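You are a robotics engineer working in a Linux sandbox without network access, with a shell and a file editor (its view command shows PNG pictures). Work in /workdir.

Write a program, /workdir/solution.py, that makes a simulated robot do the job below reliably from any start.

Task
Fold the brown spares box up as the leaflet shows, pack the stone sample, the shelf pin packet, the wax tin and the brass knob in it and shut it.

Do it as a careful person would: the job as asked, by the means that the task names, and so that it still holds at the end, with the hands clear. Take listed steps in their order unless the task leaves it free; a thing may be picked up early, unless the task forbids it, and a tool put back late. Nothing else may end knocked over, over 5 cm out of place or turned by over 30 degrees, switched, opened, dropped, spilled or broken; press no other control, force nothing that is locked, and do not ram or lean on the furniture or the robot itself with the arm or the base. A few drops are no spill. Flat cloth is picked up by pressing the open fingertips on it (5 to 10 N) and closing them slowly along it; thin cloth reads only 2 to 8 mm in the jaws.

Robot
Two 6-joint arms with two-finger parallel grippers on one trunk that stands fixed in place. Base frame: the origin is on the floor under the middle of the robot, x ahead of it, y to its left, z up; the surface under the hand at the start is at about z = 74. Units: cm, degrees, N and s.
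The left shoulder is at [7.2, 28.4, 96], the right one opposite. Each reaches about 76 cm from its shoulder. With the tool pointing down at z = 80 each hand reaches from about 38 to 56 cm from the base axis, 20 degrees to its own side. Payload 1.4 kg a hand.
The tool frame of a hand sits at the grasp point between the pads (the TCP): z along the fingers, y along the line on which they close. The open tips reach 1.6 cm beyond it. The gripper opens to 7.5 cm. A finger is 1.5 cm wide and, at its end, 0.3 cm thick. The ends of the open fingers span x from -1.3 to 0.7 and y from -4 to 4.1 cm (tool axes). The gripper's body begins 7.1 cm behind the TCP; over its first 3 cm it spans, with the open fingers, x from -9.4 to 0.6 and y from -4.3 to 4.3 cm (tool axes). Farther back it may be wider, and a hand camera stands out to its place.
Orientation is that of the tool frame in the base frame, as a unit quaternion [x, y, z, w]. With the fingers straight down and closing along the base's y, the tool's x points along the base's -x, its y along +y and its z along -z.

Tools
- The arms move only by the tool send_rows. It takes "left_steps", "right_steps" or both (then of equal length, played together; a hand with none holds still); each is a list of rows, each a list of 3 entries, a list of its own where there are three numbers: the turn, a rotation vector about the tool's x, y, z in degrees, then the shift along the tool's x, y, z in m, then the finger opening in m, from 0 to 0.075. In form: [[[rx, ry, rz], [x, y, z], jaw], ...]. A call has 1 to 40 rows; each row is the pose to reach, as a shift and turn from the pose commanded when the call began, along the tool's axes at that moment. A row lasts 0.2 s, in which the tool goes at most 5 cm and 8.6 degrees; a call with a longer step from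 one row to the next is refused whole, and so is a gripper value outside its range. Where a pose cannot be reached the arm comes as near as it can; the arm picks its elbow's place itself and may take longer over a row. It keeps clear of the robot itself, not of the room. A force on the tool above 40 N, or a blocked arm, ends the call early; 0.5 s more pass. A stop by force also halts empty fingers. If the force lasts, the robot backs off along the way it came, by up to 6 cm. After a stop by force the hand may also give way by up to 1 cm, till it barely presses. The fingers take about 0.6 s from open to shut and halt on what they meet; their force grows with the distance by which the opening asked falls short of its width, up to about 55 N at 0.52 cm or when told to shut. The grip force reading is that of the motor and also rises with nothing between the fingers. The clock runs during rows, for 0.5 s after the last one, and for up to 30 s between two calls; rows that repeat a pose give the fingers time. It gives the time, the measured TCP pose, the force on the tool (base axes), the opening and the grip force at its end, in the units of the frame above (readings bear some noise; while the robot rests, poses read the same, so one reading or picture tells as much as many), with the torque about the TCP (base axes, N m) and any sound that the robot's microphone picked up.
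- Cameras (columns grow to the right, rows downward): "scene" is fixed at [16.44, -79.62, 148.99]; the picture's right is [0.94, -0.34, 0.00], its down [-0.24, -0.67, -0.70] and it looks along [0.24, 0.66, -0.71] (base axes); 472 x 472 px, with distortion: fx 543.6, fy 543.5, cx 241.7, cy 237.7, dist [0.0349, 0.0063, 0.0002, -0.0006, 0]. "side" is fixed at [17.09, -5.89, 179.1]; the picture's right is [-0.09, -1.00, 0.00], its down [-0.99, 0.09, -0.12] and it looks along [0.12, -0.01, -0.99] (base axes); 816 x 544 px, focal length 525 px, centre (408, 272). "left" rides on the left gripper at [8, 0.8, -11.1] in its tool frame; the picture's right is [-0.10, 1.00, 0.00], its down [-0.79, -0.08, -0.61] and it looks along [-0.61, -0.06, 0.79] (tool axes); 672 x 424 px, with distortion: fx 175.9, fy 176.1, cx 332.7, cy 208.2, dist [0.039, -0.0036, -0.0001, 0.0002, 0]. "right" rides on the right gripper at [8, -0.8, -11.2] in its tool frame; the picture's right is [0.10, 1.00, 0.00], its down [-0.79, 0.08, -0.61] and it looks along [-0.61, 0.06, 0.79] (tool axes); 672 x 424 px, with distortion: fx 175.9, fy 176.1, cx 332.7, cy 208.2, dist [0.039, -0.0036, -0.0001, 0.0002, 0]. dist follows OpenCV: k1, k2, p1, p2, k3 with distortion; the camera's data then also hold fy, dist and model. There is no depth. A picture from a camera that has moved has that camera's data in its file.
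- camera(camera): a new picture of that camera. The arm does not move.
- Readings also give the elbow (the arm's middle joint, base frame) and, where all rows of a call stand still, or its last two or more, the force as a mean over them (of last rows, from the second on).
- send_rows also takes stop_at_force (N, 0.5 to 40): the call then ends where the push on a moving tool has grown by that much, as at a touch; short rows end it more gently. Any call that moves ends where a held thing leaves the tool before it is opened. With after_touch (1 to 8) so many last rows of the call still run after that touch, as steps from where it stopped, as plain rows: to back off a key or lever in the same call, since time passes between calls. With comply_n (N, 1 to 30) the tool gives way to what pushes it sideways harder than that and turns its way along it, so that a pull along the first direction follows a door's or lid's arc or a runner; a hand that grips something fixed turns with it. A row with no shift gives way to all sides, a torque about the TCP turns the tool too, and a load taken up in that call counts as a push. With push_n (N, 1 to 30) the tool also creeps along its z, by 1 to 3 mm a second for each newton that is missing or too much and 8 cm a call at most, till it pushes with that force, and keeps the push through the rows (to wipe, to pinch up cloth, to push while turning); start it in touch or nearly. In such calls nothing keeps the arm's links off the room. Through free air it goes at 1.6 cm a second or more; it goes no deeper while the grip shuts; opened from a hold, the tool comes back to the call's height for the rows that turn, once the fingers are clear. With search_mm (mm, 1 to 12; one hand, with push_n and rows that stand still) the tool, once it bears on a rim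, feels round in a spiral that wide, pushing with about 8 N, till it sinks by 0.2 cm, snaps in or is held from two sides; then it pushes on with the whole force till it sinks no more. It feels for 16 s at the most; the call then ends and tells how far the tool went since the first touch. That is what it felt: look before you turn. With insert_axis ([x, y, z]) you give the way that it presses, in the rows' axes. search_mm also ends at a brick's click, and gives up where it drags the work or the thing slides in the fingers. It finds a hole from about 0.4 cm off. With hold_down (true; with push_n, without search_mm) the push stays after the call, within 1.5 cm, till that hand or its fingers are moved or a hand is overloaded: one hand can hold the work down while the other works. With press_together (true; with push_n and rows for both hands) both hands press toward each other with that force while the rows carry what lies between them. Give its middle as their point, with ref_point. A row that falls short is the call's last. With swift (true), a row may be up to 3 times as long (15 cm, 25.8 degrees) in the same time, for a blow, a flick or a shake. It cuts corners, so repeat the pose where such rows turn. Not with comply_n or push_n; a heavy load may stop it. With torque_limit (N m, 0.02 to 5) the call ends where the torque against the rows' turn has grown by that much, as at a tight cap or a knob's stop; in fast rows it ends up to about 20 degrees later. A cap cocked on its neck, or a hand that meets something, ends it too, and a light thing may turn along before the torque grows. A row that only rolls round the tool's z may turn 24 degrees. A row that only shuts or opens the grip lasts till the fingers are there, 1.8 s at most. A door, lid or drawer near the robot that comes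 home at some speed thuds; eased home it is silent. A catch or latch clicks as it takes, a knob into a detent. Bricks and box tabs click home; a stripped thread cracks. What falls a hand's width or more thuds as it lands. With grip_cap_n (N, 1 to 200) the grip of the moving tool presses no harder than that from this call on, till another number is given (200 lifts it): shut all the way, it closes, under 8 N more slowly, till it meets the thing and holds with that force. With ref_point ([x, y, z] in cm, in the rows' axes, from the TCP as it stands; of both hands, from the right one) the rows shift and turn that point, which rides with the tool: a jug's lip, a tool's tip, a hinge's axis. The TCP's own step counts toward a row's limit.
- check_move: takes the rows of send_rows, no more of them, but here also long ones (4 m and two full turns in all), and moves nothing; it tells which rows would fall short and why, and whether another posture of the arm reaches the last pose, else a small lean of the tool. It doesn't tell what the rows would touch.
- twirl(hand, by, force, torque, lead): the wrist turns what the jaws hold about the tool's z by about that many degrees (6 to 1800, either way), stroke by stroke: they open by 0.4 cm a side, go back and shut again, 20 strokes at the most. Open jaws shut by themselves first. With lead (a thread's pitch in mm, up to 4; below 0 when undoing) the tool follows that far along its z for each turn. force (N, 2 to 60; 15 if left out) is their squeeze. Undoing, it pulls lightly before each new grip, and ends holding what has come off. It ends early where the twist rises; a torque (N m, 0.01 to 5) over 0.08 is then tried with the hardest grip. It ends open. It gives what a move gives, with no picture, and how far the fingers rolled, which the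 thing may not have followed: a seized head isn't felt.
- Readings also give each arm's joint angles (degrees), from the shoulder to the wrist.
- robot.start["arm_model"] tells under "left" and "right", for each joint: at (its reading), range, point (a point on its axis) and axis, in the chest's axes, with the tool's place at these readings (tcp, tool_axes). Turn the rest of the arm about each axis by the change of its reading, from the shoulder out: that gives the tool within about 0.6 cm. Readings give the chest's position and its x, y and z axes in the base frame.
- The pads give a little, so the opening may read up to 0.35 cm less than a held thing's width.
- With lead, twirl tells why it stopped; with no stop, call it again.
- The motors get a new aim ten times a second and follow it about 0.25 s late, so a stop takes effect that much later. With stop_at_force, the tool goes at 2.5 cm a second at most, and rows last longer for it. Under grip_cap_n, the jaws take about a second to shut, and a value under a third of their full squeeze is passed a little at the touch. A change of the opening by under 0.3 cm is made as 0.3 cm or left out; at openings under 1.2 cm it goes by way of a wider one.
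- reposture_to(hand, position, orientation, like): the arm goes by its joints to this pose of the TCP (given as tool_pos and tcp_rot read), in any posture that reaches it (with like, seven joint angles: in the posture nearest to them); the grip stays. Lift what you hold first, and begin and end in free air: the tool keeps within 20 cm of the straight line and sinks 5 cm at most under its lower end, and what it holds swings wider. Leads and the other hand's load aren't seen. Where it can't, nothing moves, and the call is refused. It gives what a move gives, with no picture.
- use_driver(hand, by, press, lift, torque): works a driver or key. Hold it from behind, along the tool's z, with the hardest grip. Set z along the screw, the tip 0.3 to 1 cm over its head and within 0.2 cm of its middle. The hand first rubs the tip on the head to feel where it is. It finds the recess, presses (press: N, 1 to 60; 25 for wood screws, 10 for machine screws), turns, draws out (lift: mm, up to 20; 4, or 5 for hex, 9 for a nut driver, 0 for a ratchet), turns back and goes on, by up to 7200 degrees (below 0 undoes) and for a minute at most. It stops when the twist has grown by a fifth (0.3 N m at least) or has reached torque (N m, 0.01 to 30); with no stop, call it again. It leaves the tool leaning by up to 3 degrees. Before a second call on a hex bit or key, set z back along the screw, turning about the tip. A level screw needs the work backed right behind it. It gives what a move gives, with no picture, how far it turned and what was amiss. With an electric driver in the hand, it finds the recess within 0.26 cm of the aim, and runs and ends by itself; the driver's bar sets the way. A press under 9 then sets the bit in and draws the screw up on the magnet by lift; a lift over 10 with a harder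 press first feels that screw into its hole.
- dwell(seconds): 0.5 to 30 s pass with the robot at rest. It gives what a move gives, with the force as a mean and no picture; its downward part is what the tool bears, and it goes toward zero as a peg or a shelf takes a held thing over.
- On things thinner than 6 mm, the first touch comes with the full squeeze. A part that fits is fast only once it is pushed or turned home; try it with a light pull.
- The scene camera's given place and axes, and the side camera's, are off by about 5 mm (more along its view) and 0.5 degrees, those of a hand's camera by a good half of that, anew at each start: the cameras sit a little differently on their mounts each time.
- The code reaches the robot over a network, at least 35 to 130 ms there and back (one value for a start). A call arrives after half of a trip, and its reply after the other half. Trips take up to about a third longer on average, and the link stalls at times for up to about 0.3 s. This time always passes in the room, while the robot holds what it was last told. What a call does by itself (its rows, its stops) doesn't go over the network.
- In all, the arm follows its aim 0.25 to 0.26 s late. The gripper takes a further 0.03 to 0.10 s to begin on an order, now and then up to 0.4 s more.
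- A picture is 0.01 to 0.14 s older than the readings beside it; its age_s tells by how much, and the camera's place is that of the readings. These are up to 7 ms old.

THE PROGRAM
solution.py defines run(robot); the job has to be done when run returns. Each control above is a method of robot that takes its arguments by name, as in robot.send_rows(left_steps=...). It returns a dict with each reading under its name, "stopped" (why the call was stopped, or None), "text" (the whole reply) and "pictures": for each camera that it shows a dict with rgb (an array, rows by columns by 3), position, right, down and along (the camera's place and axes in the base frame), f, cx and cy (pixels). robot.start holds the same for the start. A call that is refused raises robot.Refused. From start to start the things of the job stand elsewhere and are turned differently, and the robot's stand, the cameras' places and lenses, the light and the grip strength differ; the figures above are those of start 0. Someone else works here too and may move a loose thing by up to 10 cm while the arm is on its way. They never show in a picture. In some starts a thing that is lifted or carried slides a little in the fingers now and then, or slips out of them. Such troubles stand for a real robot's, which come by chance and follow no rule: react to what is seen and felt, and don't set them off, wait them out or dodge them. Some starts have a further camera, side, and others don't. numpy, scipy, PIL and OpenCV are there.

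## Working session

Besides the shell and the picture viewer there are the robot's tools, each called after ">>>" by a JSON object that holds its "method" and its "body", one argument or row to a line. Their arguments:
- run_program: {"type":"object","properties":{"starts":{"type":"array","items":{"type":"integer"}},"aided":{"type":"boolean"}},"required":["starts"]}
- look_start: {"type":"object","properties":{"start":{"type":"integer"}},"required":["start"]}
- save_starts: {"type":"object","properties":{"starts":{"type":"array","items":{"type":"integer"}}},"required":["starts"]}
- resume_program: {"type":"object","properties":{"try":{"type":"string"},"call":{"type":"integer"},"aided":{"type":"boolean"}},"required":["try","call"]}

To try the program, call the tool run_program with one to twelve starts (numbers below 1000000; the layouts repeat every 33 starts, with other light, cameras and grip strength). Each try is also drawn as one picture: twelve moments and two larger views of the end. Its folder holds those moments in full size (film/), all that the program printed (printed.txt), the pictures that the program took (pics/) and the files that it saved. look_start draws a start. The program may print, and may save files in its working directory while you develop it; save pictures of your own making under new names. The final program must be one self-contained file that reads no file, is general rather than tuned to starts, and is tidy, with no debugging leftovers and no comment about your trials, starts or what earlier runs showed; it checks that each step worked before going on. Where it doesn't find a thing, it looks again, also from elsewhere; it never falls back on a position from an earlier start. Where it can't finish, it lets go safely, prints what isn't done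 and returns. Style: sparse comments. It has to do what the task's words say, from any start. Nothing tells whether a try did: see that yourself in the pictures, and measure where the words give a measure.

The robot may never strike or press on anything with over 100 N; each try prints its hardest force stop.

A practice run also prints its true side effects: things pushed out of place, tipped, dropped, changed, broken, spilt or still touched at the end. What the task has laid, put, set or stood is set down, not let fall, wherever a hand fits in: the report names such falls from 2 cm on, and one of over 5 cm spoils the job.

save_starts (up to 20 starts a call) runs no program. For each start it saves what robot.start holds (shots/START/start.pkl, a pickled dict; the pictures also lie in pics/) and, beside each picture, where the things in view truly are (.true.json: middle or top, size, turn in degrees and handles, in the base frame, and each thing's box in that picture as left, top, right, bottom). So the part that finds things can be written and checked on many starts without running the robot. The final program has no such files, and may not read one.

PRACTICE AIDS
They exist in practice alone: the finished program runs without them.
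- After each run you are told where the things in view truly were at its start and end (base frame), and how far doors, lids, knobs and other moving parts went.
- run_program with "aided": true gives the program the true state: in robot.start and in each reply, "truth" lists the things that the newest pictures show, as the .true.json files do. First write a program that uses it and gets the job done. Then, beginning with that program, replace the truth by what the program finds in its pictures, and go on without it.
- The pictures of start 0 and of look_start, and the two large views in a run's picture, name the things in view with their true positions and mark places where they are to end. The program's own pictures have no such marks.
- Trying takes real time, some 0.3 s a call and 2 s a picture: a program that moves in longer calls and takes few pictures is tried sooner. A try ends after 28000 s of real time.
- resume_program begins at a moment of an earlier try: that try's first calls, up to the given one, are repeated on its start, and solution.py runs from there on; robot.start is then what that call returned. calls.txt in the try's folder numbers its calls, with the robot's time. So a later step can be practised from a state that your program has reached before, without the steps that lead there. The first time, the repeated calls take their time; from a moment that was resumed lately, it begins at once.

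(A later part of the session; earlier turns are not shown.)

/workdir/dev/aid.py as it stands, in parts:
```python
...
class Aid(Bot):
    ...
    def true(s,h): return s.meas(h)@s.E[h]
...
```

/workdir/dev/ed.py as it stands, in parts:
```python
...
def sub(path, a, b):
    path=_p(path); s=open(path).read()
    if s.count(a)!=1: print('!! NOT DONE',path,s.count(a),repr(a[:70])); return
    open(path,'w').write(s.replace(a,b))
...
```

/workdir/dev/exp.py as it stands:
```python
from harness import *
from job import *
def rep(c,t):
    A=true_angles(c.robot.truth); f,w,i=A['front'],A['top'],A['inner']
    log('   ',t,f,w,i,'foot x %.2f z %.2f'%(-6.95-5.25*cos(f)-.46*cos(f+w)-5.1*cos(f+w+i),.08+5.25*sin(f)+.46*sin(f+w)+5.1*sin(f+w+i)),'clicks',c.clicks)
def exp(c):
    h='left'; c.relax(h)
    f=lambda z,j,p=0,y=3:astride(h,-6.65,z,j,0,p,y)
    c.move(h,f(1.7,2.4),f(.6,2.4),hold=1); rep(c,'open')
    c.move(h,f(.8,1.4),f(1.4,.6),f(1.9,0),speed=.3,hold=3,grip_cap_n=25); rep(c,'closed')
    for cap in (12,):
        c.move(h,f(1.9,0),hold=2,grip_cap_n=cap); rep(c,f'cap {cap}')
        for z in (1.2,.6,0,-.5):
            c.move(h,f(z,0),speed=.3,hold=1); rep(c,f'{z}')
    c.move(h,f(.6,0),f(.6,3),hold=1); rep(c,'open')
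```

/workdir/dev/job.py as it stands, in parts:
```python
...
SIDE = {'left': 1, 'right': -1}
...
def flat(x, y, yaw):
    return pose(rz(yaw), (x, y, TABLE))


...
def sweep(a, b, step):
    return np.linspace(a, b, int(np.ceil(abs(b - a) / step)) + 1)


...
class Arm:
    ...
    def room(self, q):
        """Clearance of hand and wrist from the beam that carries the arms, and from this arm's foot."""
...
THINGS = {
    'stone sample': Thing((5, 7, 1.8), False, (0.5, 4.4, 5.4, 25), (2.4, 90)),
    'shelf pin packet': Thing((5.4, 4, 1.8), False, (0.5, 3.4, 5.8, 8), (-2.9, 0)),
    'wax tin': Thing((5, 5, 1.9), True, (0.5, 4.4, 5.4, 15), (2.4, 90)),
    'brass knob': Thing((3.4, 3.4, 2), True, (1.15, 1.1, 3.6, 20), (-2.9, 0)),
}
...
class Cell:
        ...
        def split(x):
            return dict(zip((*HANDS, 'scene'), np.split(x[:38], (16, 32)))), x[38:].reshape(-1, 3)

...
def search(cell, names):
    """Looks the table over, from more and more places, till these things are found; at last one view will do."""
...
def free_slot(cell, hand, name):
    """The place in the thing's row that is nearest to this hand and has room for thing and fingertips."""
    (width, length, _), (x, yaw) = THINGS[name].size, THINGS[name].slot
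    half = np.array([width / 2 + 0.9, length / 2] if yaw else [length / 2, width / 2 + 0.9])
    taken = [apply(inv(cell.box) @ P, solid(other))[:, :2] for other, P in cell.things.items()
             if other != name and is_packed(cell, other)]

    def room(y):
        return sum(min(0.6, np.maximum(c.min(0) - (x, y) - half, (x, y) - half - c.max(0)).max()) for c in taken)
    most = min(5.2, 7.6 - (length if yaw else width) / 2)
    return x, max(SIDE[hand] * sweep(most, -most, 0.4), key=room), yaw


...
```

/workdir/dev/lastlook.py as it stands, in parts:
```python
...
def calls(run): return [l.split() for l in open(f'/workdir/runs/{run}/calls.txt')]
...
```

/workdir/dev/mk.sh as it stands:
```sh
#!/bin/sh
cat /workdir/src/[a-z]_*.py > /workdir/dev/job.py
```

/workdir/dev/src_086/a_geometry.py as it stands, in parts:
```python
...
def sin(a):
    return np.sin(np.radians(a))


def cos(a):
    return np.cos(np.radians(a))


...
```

View /workdir/v/a.png

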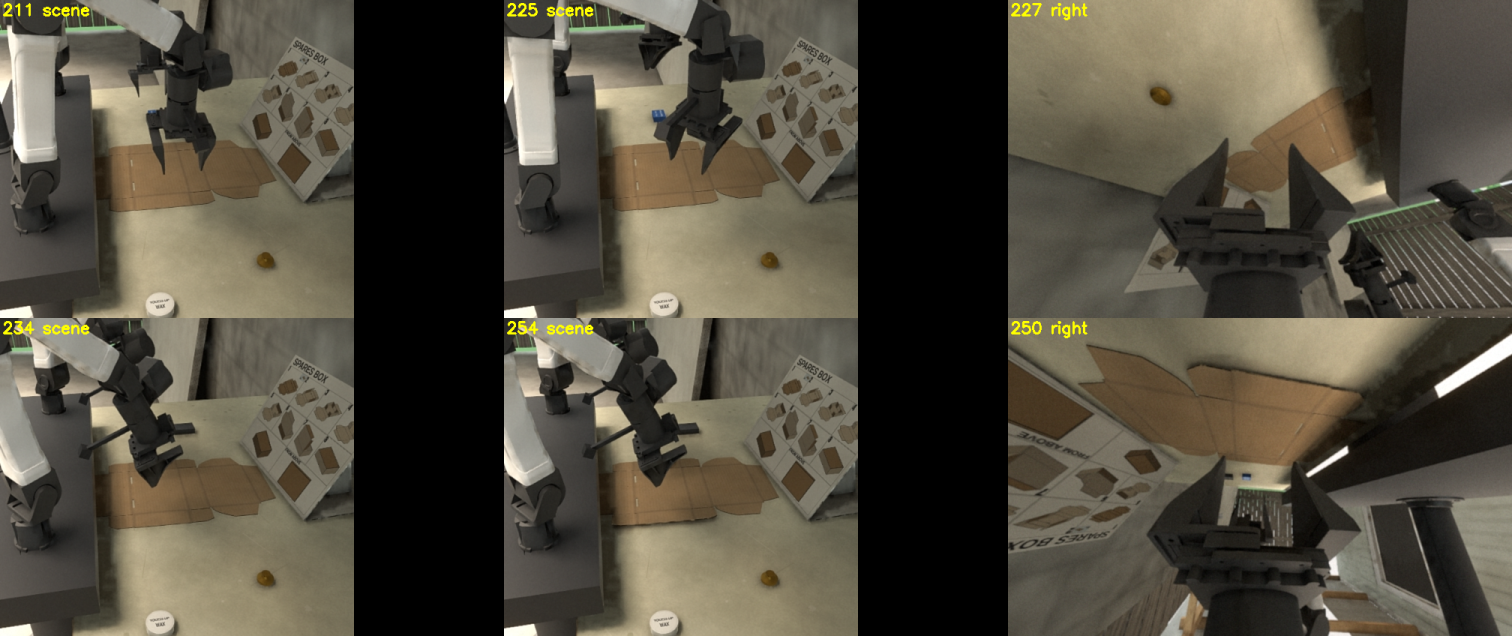

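```bash
cd /workdir; cat > dev/tries.py <<'E'
import sys,glob,re
for run in sys.argv[1:]:
    for d in sorted(glob.glob(f'/workdir/runs/{run}_start*'),key=lambda s:int(s.split('start')[-1])):
        L=[l.split() for l in open(d+'/calls.txt')]
        t=[float(l[1]) for l in L]; k=[l[3] for l in L]
        dw=[str(int(round(t[i]-t[i-1]-.5))) for i in range(1,len(L)) if k[i]=='dwell']
        rep=[i+1 for i in range(2,len(L)-6) if k[i]=='reposture_to']
        s=int(d.split('start')[-1])
        print(run,s,'lay',s%33,'calls',len(L),'t',int(t[-1]),'dwell',''.join(dw),'withdraws',rep[::2])
E
python3 dev/tries.py 076 079 086 087
```

```text
076 66 lay 0 calls 552 t 1064 dwell 665555454443353 withdraws []
076 67 lay 1 calls 480 t 904 dwell 665555454443353 withdraws [388]
076 68 lay 2 calls 525 t 955 dwell 665555454443353 withdraws [56, 368, 416, 437]
076 69 lay 3 calls 564 t 1078 dwell 665555454443353 withdraws [416, 455, 494]
076 70 lay 4 calls 452 t 849 dwell 6665555454443353 withdraws []
076 71 lay 5 calls 483 t 941 dwell 665555454443353 withdraws [413]
076 72 lay 6 calls 421 t 805 dwell 665555454443353 withdraws []
076 73 lay 7 calls 492 t 976 dwell 66655554544443353 withdraws []
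076 74 lay 8 calls 468 t 914 dwell 665555454443353 withdraws []
076 75 lay 9 calls 422 t 811 dwell 665555454443353 withdraws []
076 76 lay 10 calls 474 t 910 dwell 665555454443353 withdraws [409]
076 77 lay 11 calls 468 t 904 dwell 6665555454443353 withdraws []
079 78 lay 12 calls 192 t 205 dwell  withdraws [36, 58, 80, 102, 124, 146, 168]
079 79 lay 13 calls 550 t 1043 dwell 6655554454443353 withdraws [30, 299]
079 80 lay 14 calls 452 t 862 dwell 665555454443353 withdraws []
079 81 lay 15 calls 485 t 900 dwell 665555454443353 withdraws [344, 392]
079 82 lay 16 calls 506 t 971 dwell 66655554454443353 withdraws [209, 408]
079 83 lay 17 calls 428 t 822 dwell 665555454443353 withdraws []
079 84 lay 18 calls 451 t 870 dwell 665555454443353 withdraws []
079 85 lay 19 calls 1159 t 1761 dwell 6655554544433 withdraws [439, 513, 594, 671, 756, 841, 922, 999, 1080]
079 86 lay 20 calls 458 t 927 dwell 6655554544433 withdraws [373, 392, 400, 408, 416, 424, 432, 440, 448]
079 87 lay 21 calls 562 t 1117 dwell 6655554544433 withdraws [208, 379, 430, 451, 469, 512, 520, 528, 536, 544, 552]
079 88 lay 22 calls 519 t 969 dwell 665555454443353 withdraws [406, 438]
079 89 lay 23 calls 238 t 493 dwell 66555545 withdraws [208]
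086 90 lay 24 calls 572 t 1071 dwell 665555454443353 withdraws [30, 422, 494]
086 91 lay 25 calls 447 t 852 dwell 665555454443353 withdraws []
087 92 lay 26 calls 470 t 897 dwell 665555454443353 withdraws [393]
087 93 lay 27 calls 454 t 872 dwell 665555454443353 withdraws []
087 94 lay 28 calls 428 t 851 dwell 665555454443353 withdraws []
087 95 lay 29 calls 456 t 848 dwell 665555454443353 withdraws []
087 96 lay 30 calls 435 t 814 dwell 665555454443353 withdraws []
087 97 lay 31 calls 429 t 826 dwell 665555454443353 withdraws []
087 98 lay 32 calls 435 t 826 dwell 665555454443353 withdraws []
087 99 lay 0 calls 645 t 1152 dwell 6665555454443353 withdraws [192]
087 100 lay 1 calls 463 t 899 dwell 665555454443353 withdraws []
087 101 lay 2 calls 456 t 846 dwell 665555454443353 withdraws []
```

```bash
cd /workdir
cat > solution.py <<'E'
def run(robot):
    s = robot.start
    print(s['text'][:900])
    r = robot.camera(camera='right')
    r = robot.camera(camera='side') if 'side' in s.get('pictures', {}) else robot.camera(camera='scene')
    for t in r.get('truth', []):
        if any(k in str(t.get('name')) for k in ('tin', 'packet', 'stone', 'box')):
            print({k: v for k, v in t.items() if k not in ('box', 'handles')})
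E
cat src/b_arm.py | sed -n 60,155p
```

```text
        self.resync()

    def read(self, reply):
        h = self.hand
        self.q = np.array(reply[h + '_joint angles'])[JOINTS]
        self.reading = pose(Rotation.from_quat(reply[h + '_tcp_rot']).as_matrix(), reply[h + '_tool_pos'])
        self.force = np.array(reply[h + '_force'])
        self.width = reply[h + '_gripper_width']

    def resync(self):
        self.sent, self.q_sent, self.aim, self.heading = self.reading, self.q, self.now(), np.zeros(6)

    def chain(self, q):
        A, axes, points = np.eye(4), [], []
        for axis, point, angle in zip(self.axes, self.points, q - self.zero):
            axes.append(A[:3, :3] @ axis)
            points.append(apply(A, point))
            A = A @ about(turn(axis * angle), point)
        return A @ self.tool, np.array(axes), np.array(points)

    def shoulder(self, errors):
        return shift(*errors[12:15]) @ about(rz(errors[15]), self.points[0])

    def true_tool(self, q, reading, errors):
        return self.shoulder(errors) @ self.chain(q + errors[:6])[0] @ inv(self.chain(q)[0]) @ reading

    def true_camera(self, q, reading, camera, errors):
        mount = pose(turn(errors[9:12]), errors[6:9])
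        return self.true_tool(q, reading, errors) @ inv(reading) @ camera @ mount

    def now(self):
        return self.true_tool(self.q, self.reading, self.errors) @ TIP

    def solve(self, P, q):
        """Joint readings that bring the fingertips to P, searched from q."""
        goal, bias = inv(self.shoulder(self.errors)) @ P @ inv(TIP), self.errors[:6]
        for _ in range(30):
            C, axes, points = self.chain(q + bias)
            miss = np.r_[goal[:3, 3] - C[:3, 3], 15 * np.radians(turn_of(goal[:3, :3] @ C[:3, :3].T))]
            if norm(miss) < 0.01:
                break
            J = np.vstack([np.cross(axes, C[:3, 3] - points).T, 15 * axes.T])
            step = np.linalg.solve(J.T @ J + np.eye(6), J.T @ miss)
            step *= min(1, 0.4 / abs(step).max())
            q = np.clip(q + np.degrees(step), *self.limits)
        if norm(miss) > 0.05:
            raise Unreachable(f'the {self.hand} hand cannot reach {P[:3, 3].round(1)}')
        if self.room(q) < 0.6:
            raise Unreachable(f'the {self.hand} hand would meet the robot at {P[:3, 3].round(1)}')
        return q

    def solve_near(self, P, q):
        """As solve, but at a joint's stop or close to the robot the hand may lean a little."""
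        def tip(q):
            return self.true_tool(q, self.chain(q)[0], self.errors) @ TIP

        def misses(q):
            return np.r_[difference(P, tip(q)) * np.repeat((1, 0.05), 3), min(self.room(q) - 0.6, 0)]

        try:
            return self.solve(P, q)
        except Unreachable:
            q = least_squares(misses, np.clip(q, *self.limits), bounds=self.limits, ftol=1e-3, max_nfev=30).x
            if (apart(P, tip(q)) > (0.4, 8)).any() or self.room(q) < 0.3:
                raise
            return q

    def room(self, q):
        """Clearance of hand and wrist from the beam that carries the arms, and from this arm's foot."""
        C, _, points = self.chain(q)
        centres = np.r_[apply(C @ TIP, BALLS[:, :3]), points[3:5]]
        d = np.c_[centres[:, 0] - 15.4, np.maximum(79.6 - centres[:, 2], centres[:, 2] - 85.5)]
        beam = norm(np.maximum(d, 0), axis=1) + np.minimum(d.max(1), 0)
        foot = norm(np.maximum(centres - points[1], (-np.inf, -np.inf, 0)), axis=1) - 4.5
        return (np.minimum(beam, foot) - np.r_[BALLS[:, 3], 5.6, 5.1]).min()

    def command(self, aim, q, jaw):
        """The TCP pose to send for a row, leading each joint by its friction."""
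        self.heading = np.clip(self.heading + (q - self.q_sent) / 0.15, -1, 1)
        self.aim, self.q_sent, self.jaw = aim, q, jaw
        self.sent = self.chain(q + FRICTION_LAG * self.heading)[0]
        return self.sent

    def miss(self):
        return self.aim[:3, 3] - self.now()[:3, 3]

    def trim(self, gain=1.0, limit=2.0):
        offset = self.offset + gain * self.miss()
        self.offset = offset * min(1, limit / max(norm(offset), 1e-6))

    def silhouette(self):
        """Convex point sets that cover gripper and arm."""
        P, points = self.now(), self.chain(self.q)[2]
        cube = np.array([(x, y, z) for x in (-1, 1) for y in (-1, 1) for z in (-1, 1)])
        links = [np.r_[a + 4 * cube, b + 4 * cube] for a, b in zip(points[:4], points[1:5])]
        return [apply(P, part) for part in gripper_parts(round(self.width, 1))], links
```

>>> {"method": "resume_program", "body": {
  "try": "087_start92",
  "call": 416,
  "aided": true
}}

```text
start 92: the program ran to its end; ended at 813 s after 2 calls; force stops 0; side effects: sp knob is still touched; picture: runs/088_start92/film.png
truly, at the start (base frame, cm): brown spares box middle [41.5, -5.5, 74.1], turned -79.0 degrees; stone sample middle [40.3, 16.8, 74.9], turned 161.0 degrees; brown spares box inside top [41.7, -5.5, 74.2], turned -79.0 degrees; shelf pin packet middle [56.4, 29.8, 74.9], turned -107.0 degrees; wax tin middle [63.5, -22.2, 74.9], turned 173.0 degrees; brass knob middle [38.3, -34.8, 75.0], turned -73.0 degrees; brown spares box right front ear middle [34.4, -19.8, 74.1], turned to -0.0 degrees (shut 90.0, open 0.0); brown spares box left front ear middle [29.7, 5.2, 74.1], turned to -0.0 degrees (shut 90.0, open 0.0); brown spares box right side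 middle [43.9, -18.0, 74.1], turned to 0.0 degrees (shut 90.0, open 0.0); brown spares box left side middle [39.2, 7.0, 74.1], turned to 0.0 degrees (shut 90.0, open 0.0); brown spares box front wall middle [32.1, -7.3, 74.1], turned to -0.0 degrees (shut 90.0, open 0.0); brown spares box wall top middle [29.4, -7.8, 74.1], turned to -0.0 degrees (shut 90.0, open 0.0); brown spares box inner wall middle [26.6, -8.3, 74.1], turned to -0.0 degrees (shut 90.0, open 0.0); brown spares box left back ear middle [48.5, 8.7, 74.1], turned to 0.0 degrees (shut 90.0, open 0.0); brown spares box right back ear middle [53.2, -16.2, 74.1], turned to 0.0 degrees (shut 90.0, open 0.0); brown spares box back wall middle [51.0, -3.7, 74.1], turned to -0.0 degrees (shut 90.0, open 0.0)
truly, at the end (base frame, cm): brown spares box middle [38.7, -0.1, 74.1], turned -92.0 degrees; stone sample middle [40.9, 4.3, 75.1], turned 174.0 degrees; brown spares box inside top [38.8, -0.1, 74.2], turned -92.0 degrees; shelf pin packet middle [36.1, -3.8, 75.1], turned -92.0 degrees; wax tin middle [40.5, -5.5, 76.0], turned -112.0 degrees; brass knob middle [35.8, 5.1, 75.3], turned -100.0 degrees; brown spares box left front ear middle [32.2, 7.3, 76.7], turned to 89.6 degrees (shut 90.0, open 0.0); brown spares box left side middle [39.0, 10.0, 76.7], turned to 89.2 degrees (shut 90.0, open 0.0); brown spares box inner wall middle [32.2, 0.1, 76.7], turned to 89.0 degrees (shut 90.0, open 0.0); brown spares box front wall middle [31.7, 0.1, 76.7], turned to 89.5 degrees (shut 90.0, open 0.0); brown spares box wall top middle [31.9, 0.1, 79.3], turned to 90.2 degrees (shut 90.0, open 0.0); brown spares box left back ear middle [45.8, 7.0, 76.7], turned to 85.9 degrees (shut 90.0, open 0.0);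 brown spares box right front ear middle [31.7, -7.1, 76.7], turned to 89.6 degrees (shut 90.0, open 0.0); brown spares box back wall middle [47.7, -0.4, 75.7], turned to 37.6 degrees (shut 90.0, open 0.0); brown spares box right side middle [38.4, -10.3, 76.7], turned to 89.2 degrees (shut 90.0, open 0.0); brown spares box right back ear middle [45.4, -7.7, 76.7], turned to 85.9 degrees (shut 90.0, open 0.0)
truly, parts that move: brown spares box right front ear turns from 90 (shut) to 0 (open) degrees: -0 at the start, -28.4 to 145.1 on the way, 89.6 at the end; brown spares box left front ear turns from 90 (shut) to 0 (open) degrees: -0 at the start, -20.1 to 146 on the way, 89.6 at the end; brown spares box right side turns from 90 (shut) to 0 (open) degrees: 0 at the start, 0 to 150.3 on the way, 89.2 at the end; brown spares box left side turns from 90 (shut) to 0 (open) degrees: 0 at the start, 0 to 146.4 on the way, 89.2 at the end; brown spares box front wall turns from 90 (shut) to 0 (open) degrees: -0 at the start, -0 to 90.5 on the way, 89.5 at the end; brown spares box wall top turns from 90 (shut) to 0 (open) degrees: -0 at the start, -0 to 136.6 on the way, 90.2 at the end; brown spares box inner wall turns from 90 (shut) to 0 (open) degrees: -0 at the start, -0 to 106.3 on the way, 89 at the end; brown spares box left back ear turns from 90 (shut) to 0 (open) degrees: 0 at the start, -20.1 to 146.3 on the way, 85.9 at the end
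1.0, 0.0], [0.0, 0.0, 1.0]]
{'name': 'brown spares box', 'centre': [38.7, -0.1, 74.1], 'size': [20.2, 13.9, 0.2], 'yaw': -92.0, 'tilt': 0, 'foot_top_z': [74.0, 74.2]}
{'name': 'stone sample', 'centre': [40.9, 4.3, 75.1], 'size': [5.0, 7.0, 1.8], 'yaw': 174.0, 'tilt': 0, 'foot_top_z': [74.2, 76.0]}
{'name': 'brown spares box inside', 'top': [38.8, -0.1, 74.2], 'size': [17.6, 10.6], 'yaw': -92.0}
{'name': 'shelf pin packet', 'centre': [36.1, -3.8, 75.1], 'size': [5.4, 4.0, 1.8], 'yaw': -92.0, 'tilt': 0, 'foot_top_z': [74.2, 76.0]}
{'name': 'wax tin', 'centre': [40.5, -5.5, 76.0], 'size': [5.0, 5.0, 1.9], 'yaw': -112.0, 'tilt': 22, 'foot_top_z': [73.9, 78.1]}
{'name': 'brown spares box left front ear', 'centre': [32.2, 7.3, 76.7], 'moves': 'turns', 'axis': [0.0, 0.01, 1.0], 'pivot': [32.3, 10.2, 76.7], 'now': 89.6, 'shut_open': [90.0, 0.0]}
{'name': 'brown spares box left side', 'centre': [39.0, 10.0, 76.7], 'moves': 'turns', 'axis': [1.0, -0.03, 0.0], 'pivot': [39.0, 10.0, 74.1], 'now': 89.2, 'shut_open': [90.0, 0.0]}
{'name': 'brown spares box inner wall', 'centre': [32.2, 0.1, 76.7], 'moves': 'turns', 'axis': [0.03, 1.0, 0.0], 'pivot': [32.2, 0.1, 79.3], 'now': 89.0, 'shut_open': [90.0, 0.0]}
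{'name': 'brown spares box front wall', 'centre': [31.7, 0.1, 76.7], 'moves': 'turns', 'axis': [0.03, 1.0, 0.0], 'pivot': [31.7, 0.1, 74.1], 'now': 89.5, 'shut_open': [90.0, 0.0]}
{'name': 'brown spares box wall top', 'centre': [31.9, 0.1, 79.3], 'moves': 'turns', 'axis': [0.03, 1.0, 0.0], 'pivot': [31.7, 0.1, 79.3], 'now': 90.2, 'shut_open': [90.0, 0.0]}
{'name': 'brown spares box left back ear', 'centre': [45.8, 7.0, 76.7], 'moves': 'turns', 'axis': [0.0, -0.01, -1.0], 'pivot': [45.7, 9.8, 76.7], 'now': 85.9, 'shut_open': [90.0, 0.0]}
{'name': 'brown spares box right front ear', 'centre': [31.7, -7.1, 76.7], 'moves': 'turns', 'axis': [0.0, 0.01, -1.0], 'pivot': [31.7, -10.1, 76.7], 'now': 89.6, 'shut_open': [90.0, 0.0]}
{'name': 'brown spares box back wall', 'centre': [47.7, -0.4, 75.7], 'moves': 'turns', 'axis': [-0.03, -1.0, 0.0], 'pivot': [45.6, -0.3, 74.1], 'now': 37.6, 'shut_open': [90.0, 0.0]}
{'name': 'brown spares box right side', 'centre': [38.4, -10.3, 76.7], 'moves': 'turns', 'axis': [-1.0, 0.03, 0.0], 'pivot': [38.4, -10.2, 74.1], 'now': 89.2, 'shut_open': [90.0, 0.0]}
{'name': 'brown spares box right back ear', 'centre': [45.4, -7.7, 76.7], 'moves': 'turns', 'axis': [0.0, -0.01, 1.0], 'pivot': [45.1, -10.5, 76.7], 'now': 85.9, 'shut_open': [90.0, 0.0]}
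```

```bash
cd /workdir; cp dev/job_086.py solution.py; ls runs/063_start60 | grep -v "^p[0-9]" ; grep -n -i "tin\|packet" runs/063_start60/log.txt | tail -12 | cut -c1-330; sed -n 1,80p dev/harness.py
```

```text
back.st
brass.st
calls.txt
clear.st
close.st
crease.st
earsL.st
earsR.st
film.png
flap.st
lay.st
log.txt
pin.st
printed.txt
roll.st
room.st
shut.st
sideL.st
sideR.st
solution.py
stone.st
survey.st
tip.st
up.st
wax.st
wingL.st
wingR.st
9:   THING packet 69.7,30.8,171 err 0.6,-0.7 -1
11:   THING packet 70.1,30.8,-8 err 1.0,-0.8 0
19:   THING packet 36.9,29.9,180 err -0.0,-0.5 -1
35:   THING tin 53.8,-16.2,6 err -0.9,-0.6 0
37:   THING tin 53.6,-16.2,-4 err -1.0,-0.6 0
45:   THING tin 37.9,-30.1,9 err -1.5,-0.9 0
298:   THING packet 36.6,29.9,0 err -0.3,-0.5 -1
300:   THING packet 36.6,30.0,0 err -0.3,-0.4 -1
310:   THING packet 36.3,5.2,-1 err -0.7,-0.6 0
315:   THING tin 38.1,-30.1,-2 err -1.3,-0.9 0
317:   THING tin 37.9,-30.1,17 err -1.5,-0.9 0
327:   THING tin 41.3,-5.0,0 err -0.7,-0.4 0
# dev harness: logs against the truth, saves shots and states, resumes
import sys,pickle,glob,time,traceback,inspect,numpy as np,os
sys.path.insert(0,'/workdir/dev')
import job
from tools import *
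from scipy.spatial import cKDTree
LABELS='survey clear lay close sideR sideL room earsL earsR tip crease roll back up wingL wingR flap stone pin wax brass shut'.split()
LOG=None; PROXY=[]
def log(*a):
    print(*a,file=LOG,flush=True)
class Proxy:
    def __init__(s,r): s.r=r; s.n=0; s.truth={}; s.shown={}; s.t=0; s.start=r.start; s.Refused=r.Refused; s.take(r.start,False); s.pic=None
    def take(s,r,say=True):
        for t in r.get('truth') or []: s.truth[t['name'].replace('brown spares box ','')]=t
        s.t=r.get('t',s.t)
        if say:
            for l in r.get('text','').split('\n'):
                if 'out of reach' in l or l and not l.startswith(('left','right','chest','t:','taken','stopped: N','picture','stops so far','hardest press')): log('   >>',l[:230])
        if r.get('pictures'): s.pic=r['pictures']
        return r
    def __getattr__(s,k):
        f=getattr(s.r,k)
        def g(*a,**kw): s.n+=1; return s.take(f(*a,**kw))
        return g
def where():
    for f in inspect.stack(0)[2:]:
        if f.filename.endswith(('job.py','exp.py')) and f.function not in ('move','carry','settle','reaches','move_both','go','views','shoot','<listcomp>','<dictcomp>','<lambda>','locate','tour','look','measure','travel','press','take_card','let_go','shut_on_card'): return f'{f.function}:{f.lineno}'
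    return '?'
def true_str(c,every=False):
    T=c.robot.truth
    if 'brown spares box' not in T: return ''
    t=T['brown spares box']; A=true_angles(T); old=c.robot.shown
    ch=[n for n in A if (abs(A[n])>2 if every else abs(A[n]-old.get(n,0))>=2)]
    c.robot.shown={**old,**{n:A[n] for n in ch}}
    return f"| {t['centre'][0]},{t['centre'][1]},{wrap(t['yaw']+90):.0f}"+(f" t{t['tilt']}" if t['tilt'] else '')+' '+fmt(A,ch)
def v1(v): return ','.join(f'{x:.1f}' for x in v)
def pts(P,jaw):
    import arm as old
    return apply(P,old.grip_pts(round(jaw*2)/2)[0])
def patch():
    C=job.Cell; mb=C.move_both; sh=C.shoot; pl=C.plan; wt=C.wait
    def plan(c,ways,*a):
        rows=pl(c,ways,*a); gap=99; low=99
        if len(a)<4: return rows
        for r in rows[::2]+rows[-1:]:
            P={h:(r[h][0],r[h][2]) if h in r else (c.arms[h].aim,c.arms[h].jaw) for h in HANDS}
            W={h:pts(*P[h]) for h in HANDS}; gap=min(gap,cKDTree(W['left']).query(W['right'])[0].min()); low=min(low,*[W[h][:,2].min()-74 for h in r])
        if gap<2.5: log('   NEAR',where(),round(gap,1))
        if low<-1.3: log('   TABLE',where(),round(low,1))
        return rows
    def move_both(c,ways,*a,**k):
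        try: mb(c,ways,*a,**k)
        finally:
            R=c.box[:3,:3].T
            if not any(f.function=='tour' for f in inspect.stack(0)[:3]):
                log(f'{c.robot.n} {where()}',*[f"{h[0].upper()} {v1(c.tip(h))} e{v1(-R@c.arms[h].miss())} w{c.arms[h].width:.2f} F{(R@c.arms[h].force).round().astype(int)}" for h in ways],true_str(c))
    def wait(c,s): wt(c,s); log(f'{c.robot.n} wait {s}',true_str(c))
    def shoot(c,cam):
        s=sh(c,cam); R=c.robot; s.view.n=R.n
        pickle.dump(dict(p=R.pic[cam],cam=cam,shot=s._replace(view=None),camera=s.view.camera,white=s.view.white,arms=c.arms,box=c.box,angles=c.angles,truth=dict(R.truth),where=where()),open(f'p{R.n:03d}.pkl','wb'))
        return s
    C.plan=plan; C.move_both=move_both; C.shoot=shoot; C.wait=wait
    job.print=lambda *a:log('TROUBLE',*a)
    lo=job.locate
    def locate(c,*a,**k):
        r=lo(c,*a,**k); compare(c,where(),list(a[1]),r); return r
    job.locate=locate
    ft=job.find_thing
    def find_thing(v,n,*a,**k):
        r=ft(v,n,*a,**k); t=PROXY[0].truth.get(n) if PROXY else None
        log('   THING',n.split()[-1],None if r is None else f'{v1(r[:2,3])},{yaw_of(r):.0f}',*([] if t is None or r is None else ['err',v1(r[:2,3]-t['centre'][:2]),0 if THINGS[n].round else round(wrap(yaw_of(r)-t['yaw']-90,180))]))
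        return r
    job.find_thing=find_thing
def compare(c,tag,names=(),sup=None):
    T=c.robot.truth; s=f'{c.robot.n} SEEN {tag} {v1(c.box[:2,3])},{yaw_of(c.box):.1f}'
    A={}
    if 'brown spares box' in T:
        D=inv(true_box(T))@c.box; A=true_angles(T); s+=f' err {v1(D[:2,3])},{yaw_of(D):.1f}'
    if isinstance(sup,dict): g=sum(sup.values()); s+=f' sup {g[0]:.0f}/{g[1]:.0f}'
    log(s,*[f"{short(n)}:{c.angles[n]:.0f}[{A.get(n,np.nan):.0f}]"+(f"({sup[n][0]:.0f}/{sup[n][1]:.0f})" if isinstance(sup,dict) else '') for n in names])
```

```bash
cd /workdir; cat > dev/slots.py <<'E'
import glob,re,sys,numpy as np,collections
R=collections.defaultdict(list)
for f in sorted(glob.glob('/workdir/runs/*/log.txt')):
    run=f.split('/')[-2]
    if not any(run.startswith(p) for p in sys.argv[1:]): continue
    box=None; last={}; prev=''
    for l in open(f):
        m=re.search(r'\| (-?[\d.]+),(-?[\d.]+),(-?\d+)',l)
        if m: box=list(map(float,m.groups()))
        m=re.match(r'\s+THING (\w+) (-?[\d.]+),(-?[\d.]+),(-?\d+) err (-?[\d.]+),(-?[\d.]+)',l)
        if m and box and 'put_in' in prev:
            x,y=float(m[2])-float(m[5])-box[0],float(m[3])-float(m[6])-box[1]; a=np.radians(box[2])
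            X,Y=x*np.cos(a)+y*np.sin(a),-x*np.sin(a)+y*np.cos(a)
            if abs(X)<7 and abs(Y)<10: last[m[1]]=(X,Y)
        if not l.startswith('  '): prev=l
    if len(last)>=3:
        print(run,*[f'{k}:{v[0]:.1f},{v[1]:.1f}' for k,v in last.items()])
        for k,v in last.items(): R[k].append(v)
for k,v in R.items():
    v=np.array(v); print(k,len(v),v[:,0].mean().round(2),v[:,0].std().round(2))
E
python3 dev/slots.py 061 062 063 085; grep -n -A7 "^FINGER\|def gripper_parts" src/*.py | head -40; grep -n "flap" src/a_geometry.py
```

```text
085_start78 sample:2.2,4.6 packet:-2.9,5.0 tin:2.4,-4.7 knob:-2.7,-5.3
085_start85 sample:2.1,4.9 packet:-3.0,5.1 tin:2.2,-4.3 knob:-2.7,-5.1
085_start86 sample:2.2,4.5 packet:-3.0,5.1 tin:2.1,-4.7 knob:-3.1,-5.6
085_start89 sample:1.7,4.8 packet:-3.4,-3.7 tin:2.3,-5.6 knob:-2.8,1.8
sample 4 2.07 0.22
packet 4 -3.07 0.2
tin 4 2.24 0.11
knob 4 -2.83 0.16
src/b_arm.py:24:def gripper_parts(jaw):
src/b_arm.py-25-    """Corners of the gripper's convex parts, in the frame of the fingertips."""
src/b_arm.py-26-    parts = []
src/b_arm.py-27-    for g in (1, -1):
src/b_arm.py-28-        for span in (((0, -0.6), (4.5, -4.5)), ((4.5, -4.5), (6.2, -9.4), (8, -9.4))):
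src/b_arm.py-29-            parts.append([(x, g * (jaw / 2 + t), -d) for d, wide in span for x in (0.7, wide)
src/b_arm.py-30-                          for t in (0, 0.3 + 0.26 * d)])
src/b_arm.py-31-    parts.append([(x, y, z) for x in (-9.4, 0.7) for y in (-4.3, 4.3) for z in (-8, -10.5)])
150:        'flap': Panel('lid', across((29.85, 8.1), (25.35, 9.25)), (25.35, 0), (0, -1)),
```

```bash
cd /workdir; sed -i "s/if m and box and 'put_in' in prev:/if m and box:/" dev/slots.py; python3 dev/slots.py 060 061 062 063 072 073 074 075 085; sed -n 296,345p runs/063_start60/log.txt | cut -c1-150
```

```text
060_start19 sample:2.3,5.3 packet:-3.1,5.2 tin:2.3,-5.0 knob:-2.9,-5.5
061_start10 sample:2.2,4.8 packet:-2.8,5.2 tin:2.2,-5.1 knob:-3.0,-5.4
061_start11 sample:2.3,5.2 packet:-2.8,5.6 tin:2.3,-5.0 knob:-2.8,-5.0
061_start12 sample:2.3,5.4 packet:-2.9,5.3 tin:2.2,-5.5 knob:-2.7,-5.5
061_start24 sample:2.1,5.4 packet:-3.0,5.2 tin:2.2,-5.8 knob:-2.9,-5.6
061_start6 sample:2.3,5.6 packet:-2.8,5.3 tin:2.1,-5.1 knob:-2.5,-5.3
061_start7 sample:2.3,5.1 packet:-2.6,5.2 tin:2.1,-5.0 knob:-2.6,-5.3
061_start8 sample:2.4,5.3 packet:-2.8,5.5 tin:2.1,-5.1 knob:-3.0,-5.4
061_start9 sample:2.1,5.1 packet:-3.1,5.0 tin:2.0,-5.4 knob:-3.3,-5.6
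062_start0 sample:2.4,5.3 packet:-3.0,5.4 tin:2.1,-5.6 knob:-2.5,-5.7
062_start14 sample:2.1,5.6 packet:-2.7,5.5 tin:2.1,-5.3 knob:-3.0,-5.4
062_start15 sample:2.4,5.5 packet:-2.7,5.5 tin:2.2,-5.3 knob:-2.7,-5.2
062_start16 sample:2.3,5.2 packet:-2.8,5.5 tin:2.6,-5.3 knob:-2.6,-5.5
062_start17 sample:2.2,5.4 packet:-2.9,-3.1 tin:2.5,-5.0 knob:-3.0,2.3
062_start20 sample:2.5,5.5 packet:-2.7,5.5 tin:2.5,-5.4 knob:-2.6,-5.3
062_start21 sample:2.4,5.1 packet:-3.2,5.4 tin:2.4,-5.3 knob:-2.8,-5.4
063_start37 sample:2.5,5.3 packet:-3.1,5.5 tin:1.7,-5.2 knob:-2.9,-5.3
063_start55 sample:2.2,5.0 packet:-3.4,5.3 tin:2.5,-5.1 knob:-2.8,-5.4
063_start56 sample:2.0,5.6 packet:-3.1,5.4 tin:2.3,-5.0 knob:-2.7,-5.1
063_start58 sample:2.4,5.4 packet:-3.1,5.5 tin:2.4,-4.9 knob:-2.9,-5.4
063_start59 sample:2.9,6.3 packet:-2.9,5.5 tin:2.4,-5.1 knob:-2.9,-5.3
063_start60 sample:2.3,5.0 packet:-2.6,5.2 tin:2.4,-5.2 knob:-2.6,-5.4
063_start61 sample:2.2,5.1 packet:-3.1,5.3 tin:2.3,-5.3 knob:-2.5,-5.4
063_start62 sample:2.6,5.1 packet:-2.9,5.3 tin:2.4,-4.6 knob:-3.0,-5.6
063_start63 sample:2.5,5.3 packet:-2.8,5.1 tin:2.3,-5.1 knob:-2.6,-5.5
063_start64 sample:2.1,4.9 packet:-2.9,5.2 tin:2.2,-5.3 knob:-2.9,-5.6
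063_start65 sample:2.3,5.7 packet:-2.5,5.4 tin:2.4,-5.0 knob:-3.0,-5.5
085_start78 sample:2.2,4.6 packet:-2.9,5.0 tin:2.4,-4.7 knob:-2.7,-5.3
085_start85 sample:2.1,4.9 packet:-3.0,5.1 tin:2.2,-4.3 knob:-2.7,-5.1
085_start86 sample:2.2,4.5 packet:-3.0,5.1 tin:2.1,-4.7 knob:-3.1,-5.6
085_start89 sample:1.7,4.8 packet:-3.4,-3.7 tin:2.3,-5.6 knob:-2.8,1.8
sample 31 2.29 0.21
packet 31 -2.92 0.21
tin 31 2.26 0.18
knob 31 -2.81 0.19
STATE stone call 355 t 683 | 39.6,0.6,0 RFE:90 inner:90 top:89 front:90 RS:89 LFE:90 RBE:86 back:39 LS:89 LBE:86 LW:93 flap:64 lid:21 RW:97
356 pick:1082 L -2.1,30.3,9.4 e0.2,0.2,-0.1 w7.49 F[-3  0  0] | 39.6,0.6,0 
   THING packet 36.6,29.9,0 err -0.3,-0.5 -1
358 pick:1092 L -2.5,30.3,3.4 e0.0,0.2,-0.1 w7.49 F[0 0 2] | 39.6,0.6,0 
   THING packet 36.6,30.0,0 err -0.3,-0.4 -1
360 pick:1092 L -2.5,30.1,3.1 e0.0,-0.0,-0.0 w7.49 F[0 0 1] | 39.6,0.6,0 
361 pick:1095 L -2.6,30.1,0.5 e-0.0,-0.1,0.0 w7.49 F[-1 -1  1] | 39.6,0.6,0 
362 pick:1097 L -2.6,30.0,0.5 e-0.0,-0.1,-0.0 w5.31 F[-2  0  2] | 39.6,0.6,0 
363 pack:1844 L -3.1,19.2,3.5 e-0.1,0.2,0.1 w5.31 F[-4  2  1] | 39.6,0.6,0 
364 pack:1845 L -2.9,5.3,3.4 e-0.0,0.1,-0.2 w5.31 F[-4  3  0] | 39.6,0.6,0 
365 set_down:1118 L -2.7,5.2,0.9 e0.2,-0.0,0.2 w5.31 F[-1  0  2] | 39.6,0.6,0 
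366 set_down:1120 L -2.7,5.2,0.8 e0.2,0.0,0.2 w6.20 F[ 0 -1  1] | 39.6,0.6,0 
367 set_down:1122 L -2.9,5.4,6.6 e-0.0,0.2,-0.1 w6.20 F[ 0 -1 -2] | 39.6,0.6,0 
368 pack:1847 L -2.0,5.3,8.7 e-0.0,0.2,0.0 w7.49 F[-3  1  0] | 39.6,0.6,0 
   THING packet 36.3,5.2,-1 err -0.7,-0.6 0
370 go_home:1033 L -5.3,25.3,15.0 e-0.2,0.2,-0.0 w7.49 F[ 4 -1  1] | 39.6,0.6,0 
370 SEEN pin 38.8,-0.1,-0.6 err -0.8,-0.7,-0.6
STATE pin call 370 t 707 | 39.6,0.6,0 RFE:90 inner:90 top:89 front:90 RS:89 LFE:90 RBE:86 back:39 LS:89 LBE:86 LW:93 flap:64 lid:21 RW:97
371 pick:1082 R -0.4,-30.1,9.4 e0.2,-0.2,-0.1 w7.49 F[-3 -1 -1] | 39.6,0.6,0 
   THING tin 38.1,-30.1,-2 err -1.3,-0.9 0
373 pick:1092 R -0.4,-30.1,3.4 e0.0,-0.2,-0.1 w7.49 F[ 0 -1  2] | 39.6,0.6,0 
   THING tin 37.9,-30.1,17 err -1.5,-0.9 0
375 pick:1092 R -0.6,-29.9,3.1 e-0.1,0.0,0.0 w7.49 F[-1  0  2] | 39.6,0.6,0 
376 pick:1095 R -0.5,-29.9,0.5 e0.1,0.0,-0.0 w7.49 F[-1  0  2] | 39.6,0.6,0 
377 pick:1097 R -0.5,-29.9,0.4 e0.1,-0.0,-0.1 w4.85 F[-1  0  2] | 39.6,0.6,0 
378 pack:1844 R -3.0,-19.0,3.4 e-0.0,0.0,-0.1 w4.85 F[3 1 0] | 39.6,0.6,0 
379 pack:1845 R 2.4,-5.3,3.5 e0.0,-0.1,-0.1 w4.85 F[-3 -2  1] | 39.6,0.6,0 
380 set_down:1118 R 2.3,-5.2,0.9 e-0.1,-0.0,0.2 w4.85 F[ 0 -1  4] | 39.6,0.6,0 
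381 set_down:1120 R 2.5,-5.1,0.7 e0.1,0.1,0.0 w5.78 F[0 0 2] | 39.6,0.6,0 
382 set_down:1122 R 2.3,-5.4,6.6 e-0.1,-0.2,-0.1 w5.78 F[ 0  1 -2] | 39.6,0.6,0 
383 pack:1847 R -2.0,-5.1,8.4 e0.0,-0.0,-0.2 w7.46 F[ 3  5 -1] | 39.6,0.6,0 
   THING tin 41.3,-5.0,0 err -0.7,-0.4 0
385 go_home:1033 R -4.7,-25.2,15.0 e-0.2,-0.3,-0.0 w7.46 F[4 1 0] | 39.6,0.6,0 
385 SEEN wax 38.8,-0.1,-0.6 err -0.8,-0.7,-0.6
STATE wax call 385 t 734 | 39.6,0.6,0 RFE:90 inner:90 top:89 front:90 RS:89 LFE:90 RBE:86 back:39 LS:89 LBE:86 LW:93 flap:64 lid:21 RW:97
386 pick:1082 R 9.6,-26.0,10.2 e-0.1,-0.3,0.0 w7.46 F[-6  0 -1] | 39.6,0.6,0 
   THING knob 48.2,-26.2,-6 err -1.2,-1.1 0
388 pick:1092 R 9.7,-26.3,4.0 e0.0,-0.3,-0.1 w7.46 F[-3  0  1] | 39.6,0.6,0 
   THING knob 57.6,-25.2,15 err -1.2,-1.2 0
390 pick:1102 R 9.9,-25.9,8.9 e0.2,0.1,-0.1 w7.46 F[ 0  0 -1] | 39.6,0.6,0 
391 pick:1082 R 18.8,-25.1,9.9 e-0.3,-0.3,-0.3 w7.46 F[3 0 0] | 39.6,0.6,0 
   THING knob 58.0,-24.9,6 err -0.8,-0.9 0
393 pick:1092 R 19.5,-24.8,4.1 e0.1,-0.2,-0.0 w7.46 F[0 0 2] | 39.6,0.6,0 
   THING knob 58.0,-24.8,-7 err -0.8,-0.8 0
395 pick:1092 R 19.5,-24.4,3.7 e0.0,0.0,-0.0 w7.46 F[0 0 1] | 39.6,0.6,0 
396 pick:1095 R 19.4,-24.5,1.1 e-0.0,-0.0,-0.0 w7.46 F[-1 -1  1] | 39.6,0.6,0 
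397 pick:1097 R 19.4,-24.5,1.0 e-0.0,0.0,-0.2 w1.68 F[3 1 2] | 39.6,0.6,0 
398 pack:1844 R -3.1,-19.3,3.9 e-0.1,-0.3,-0.2 w1.68 F[ 3  0 -2] | 39.6,0.6,0 
399 pack:1845 R -2.8,-5.3,4.1 e0.1,-0.1,-0.2 w1.68 F[-1  1  1] | 39.6,0.6,0 
400 set_down:1118 R -2.9,-5.1,1.4 e-0.0,0.1,0.0 w1.68 F[0 1 1] | 39.6,0.6,0 
```

```bash
cd /workdir/dev; cat > /tmp/e.py <<'E'
from ed import *
sub('h_lid.py','''    (width, length, _), (x, yaw) = THINGS[name].size, THINGS[name].slot
''','''    (width, length, _), (row, yaw) = THINGS[name].size, THINGS[name].slot
''')
sub('h_lid.py','''    def room(y):
        return sum(min(0.6, np.maximum(c.min(0) - (x, y) - half, (x, y) - half - c.max(0)).max()) for c in taken)
''','''    def room(p):
        return sum(min(0.6, np.maximum(c.min(0) - p - half, p - half - c.max(0)).max()) for c in taken)
''')
sub('h_lid.py','''    return x, max(SIDE[hand] * sweep(most, -most, 0.4), key=room), yaw
''','''    places = [np.array((x, SIDE[hand] * y)) for y in sweep(most, -most, 0.4) for x in (row, 1.12 * row)]
    return *max(places, key=room), yaw
''')
E
cat ed.py | head -20; PYTHONPATH=. python3 /tmp/e.py; ./mk.sh; diff job.py job_086.py; sed -n 1,60p t22.py
```

```text
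def _p(path): return '/workdir/src/'+path+('' if path.endswith('.py') else '.py')
def sub(path, a, b):
    path=_p(path); s=open(path).read()
    if s.count(a)!=1: print('!! NOT DONE',path,s.count(a),repr(a[:70])); return
    open(path,'w').write(s.replace(a,b))
def between(path, start, end, new):
    path=_p(path); s=open(path).read()
    if start not in s or end and end not in s[s.index(start):]: print('!! NOT DONE',path,start); return
    i=s.index(start); j=s.index(end,i) if end else len(s); open(path,'w').write(s[:i]+new+s[j:])
1940c1940
<     (width, length, _), (row, yaw) = THINGS[name].size, THINGS[name].slot
---
>     (width, length, _), (x, yaw) = THINGS[name].size, THINGS[name].slot
1945,1946c1945,1946
<     def room(p):
<         return sum(min(0.6, np.maximum(c.min(0) - p - half, p - half - c.max(0)).max()) for c in taken)
---
>     def room(y):
>         return sum(min(0.6, np.maximum(c.min(0) - (x, y) - half, (x, y) - half - c.max(0)).max()) for c in taken)
1948,1949c1948
<     places = [np.array((x, SIDE[hand] * y)) for y in sweep(most, -most, 0.4) for x in (row, 1.12 * row)]
<     return *max(places, key=room), yaw
---
>     return x, max(SIDE[hand] * sweep(most, -most, 0.4), key=room), yaw
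# dry clear + pack for all layouts
exec(open('t14.py').read().split('for k in map')[0])
OPENBOX={'left side':90,'right side':90,'front':90,'top':90,'inner':90,'back':34,'lid':26,'flap':65,'left wing':90,'right wing':90,'left back ear':90,'right back ear':90,'left front ear':90,'right front ear':90}
fs=job.free_slot
def free_slot(c,*a):
    c.last=fs(c,*a); return c.last
job.free_slot=free_slot
job.spot_near=lambda c,v,n,where,w: shift(-5)@where if w==12 else where
for k in map(int,sys.argv[1:] or range(33)):
    T=truth(k); c=dry_cell(true_box(T)); c.limit=FOOT[k]-1.2; c.place=flat(min(39.2,c.limit-29.85),0,0); c.say=[]; c.held=None; job.ready(c)
    c.table=job.TABLE_GRID[...,0]>FOOT[k]-52; c.things={n:flat(*T[n]['centre'][:2],T[n]['yaw']+90) for n in THINGS}
    for n,P in c.things.items(): c.table|=norm(job.TABLE_GRID-P[:3,3],axis=2)<job.radius(n)+3
    try:
        job.clear_table(c); c.say.append('||'); c.box=flat(38.5,0,0); c.angles=dict(OPENBOX)
        for n in THINGS: job.pack(c,n)
        print(k,round(c.robot.t),*c.say,*set(warnings()),flush=True)
    except Trouble as e: print(k,*c.say,'!!',e,[f'{f.name}:{f.lineno}' for f in traceback.extract_tb(e.__traceback__) if f.filename.endswith('job.py')],flush=True); warnings()
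```

```bash
cd /workdir/dev; cat > t_slot.py <<'E'
import job, numpy as np
from job import *
class C: pass
c=C(); c.box=flat(38.5,0,0); c.angles={'a':1}
rng=np.random.default_rng(0)
for label,fs in ('old',__import__('job_086').free_slot),('new',job.free_slot):
    other=0; gaps=[]
    for k in range(3000):
        hands=[('left','left','right','right'),('left','right','left','right'),('left','left','left','left'),('left','left','right','left')][k%4 if k%2 else 0]
        c.things={n:None for n in THINGS}; true={}
        for n,h in zip(THINGS,hands):
            x,y,yaw=fs(c,h,n)
            p=np.array([x-(0.13 if yaw else 0),y])+rng.normal(0,.2,2); a=rng.normal(0,2.5)+(90 if yaw else 0)
            true[n]=p; c.things[n]=c.box@flat(*(p+rng.normal(0,.15,2)),a+90)
        P,T,S=true['shelf pin packet'],true['wax tin'],true['stone sample']
        if k%2==0: other+=P[1]*S[1]<0
        g=T[0]-2.5-P[0]-2 if abs(T[1]-P[1])<3.45 else 9
        g2=S[0]-2.5-P[0]-2 if abs(S[1]-P[1])<6.2 else 9
        gaps.append((g,g2))
    g=np.array(gaps); print(label,'packet changes half',round(other/1500,3),'finger on packet',(g[:,0]<.3).mean().round(3),'packet on stone',(g[:,1]<0.05).mean().round(3))
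E
python3 t_slot.py; timeout 550 python3 t22.py 0 1 2 17 18 23 24 26 2>&1 | cut -c1-200
```

```text
old packet changes half 1.0 finger on packet 0.087 packet on stone 0.0
new packet changes half 0.996 finger on packet 0.011 packet on stone 0.0
0 147 packet(t0) sample(t0) || sample(t0) packet(t0) tin(t0) knob(t0)
1 182 knob(t24) packet(t24) tin(t0) sample(t0) || sample(t0) packet(t0) tin(t0) knob(t0)
2 166 tin(t0) packet(t0) knob(t0) || sample(t0) packet(t0) tin(t0) knob(t0)
17 157 packet(t0) sample(t0) || sample(t0) packet(t0) tin(t0) knob(t0)
18 171 tin(t0) packet(t0) || sample(t10) sample(t0) packet(t0) tin(t0) knob(t0)
23 166 sample(t0) knob(t0) tin(t0) || sample(t0) packet(t0) tin(t0) knob(t0)
24 146 tin(t0) knob(t0) || sample(t0) packet(t0) tin(t0) knob(t0)
26 179 packet(t0) tin(t34) sample(t0) || sample(t0) packet(t0) tin(t0) knob(t0)
```

```bash
cd /workdir/dev; sed -i 's/,a+90)/,a)/' t_slot.py; python3 t_slot.py
```

```text
old packet changes half 0.565 finger on packet 0.065 packet on stone 0.0
new packet changes half 0.129 finger on packet 0.004 packet on stone 0.001
```

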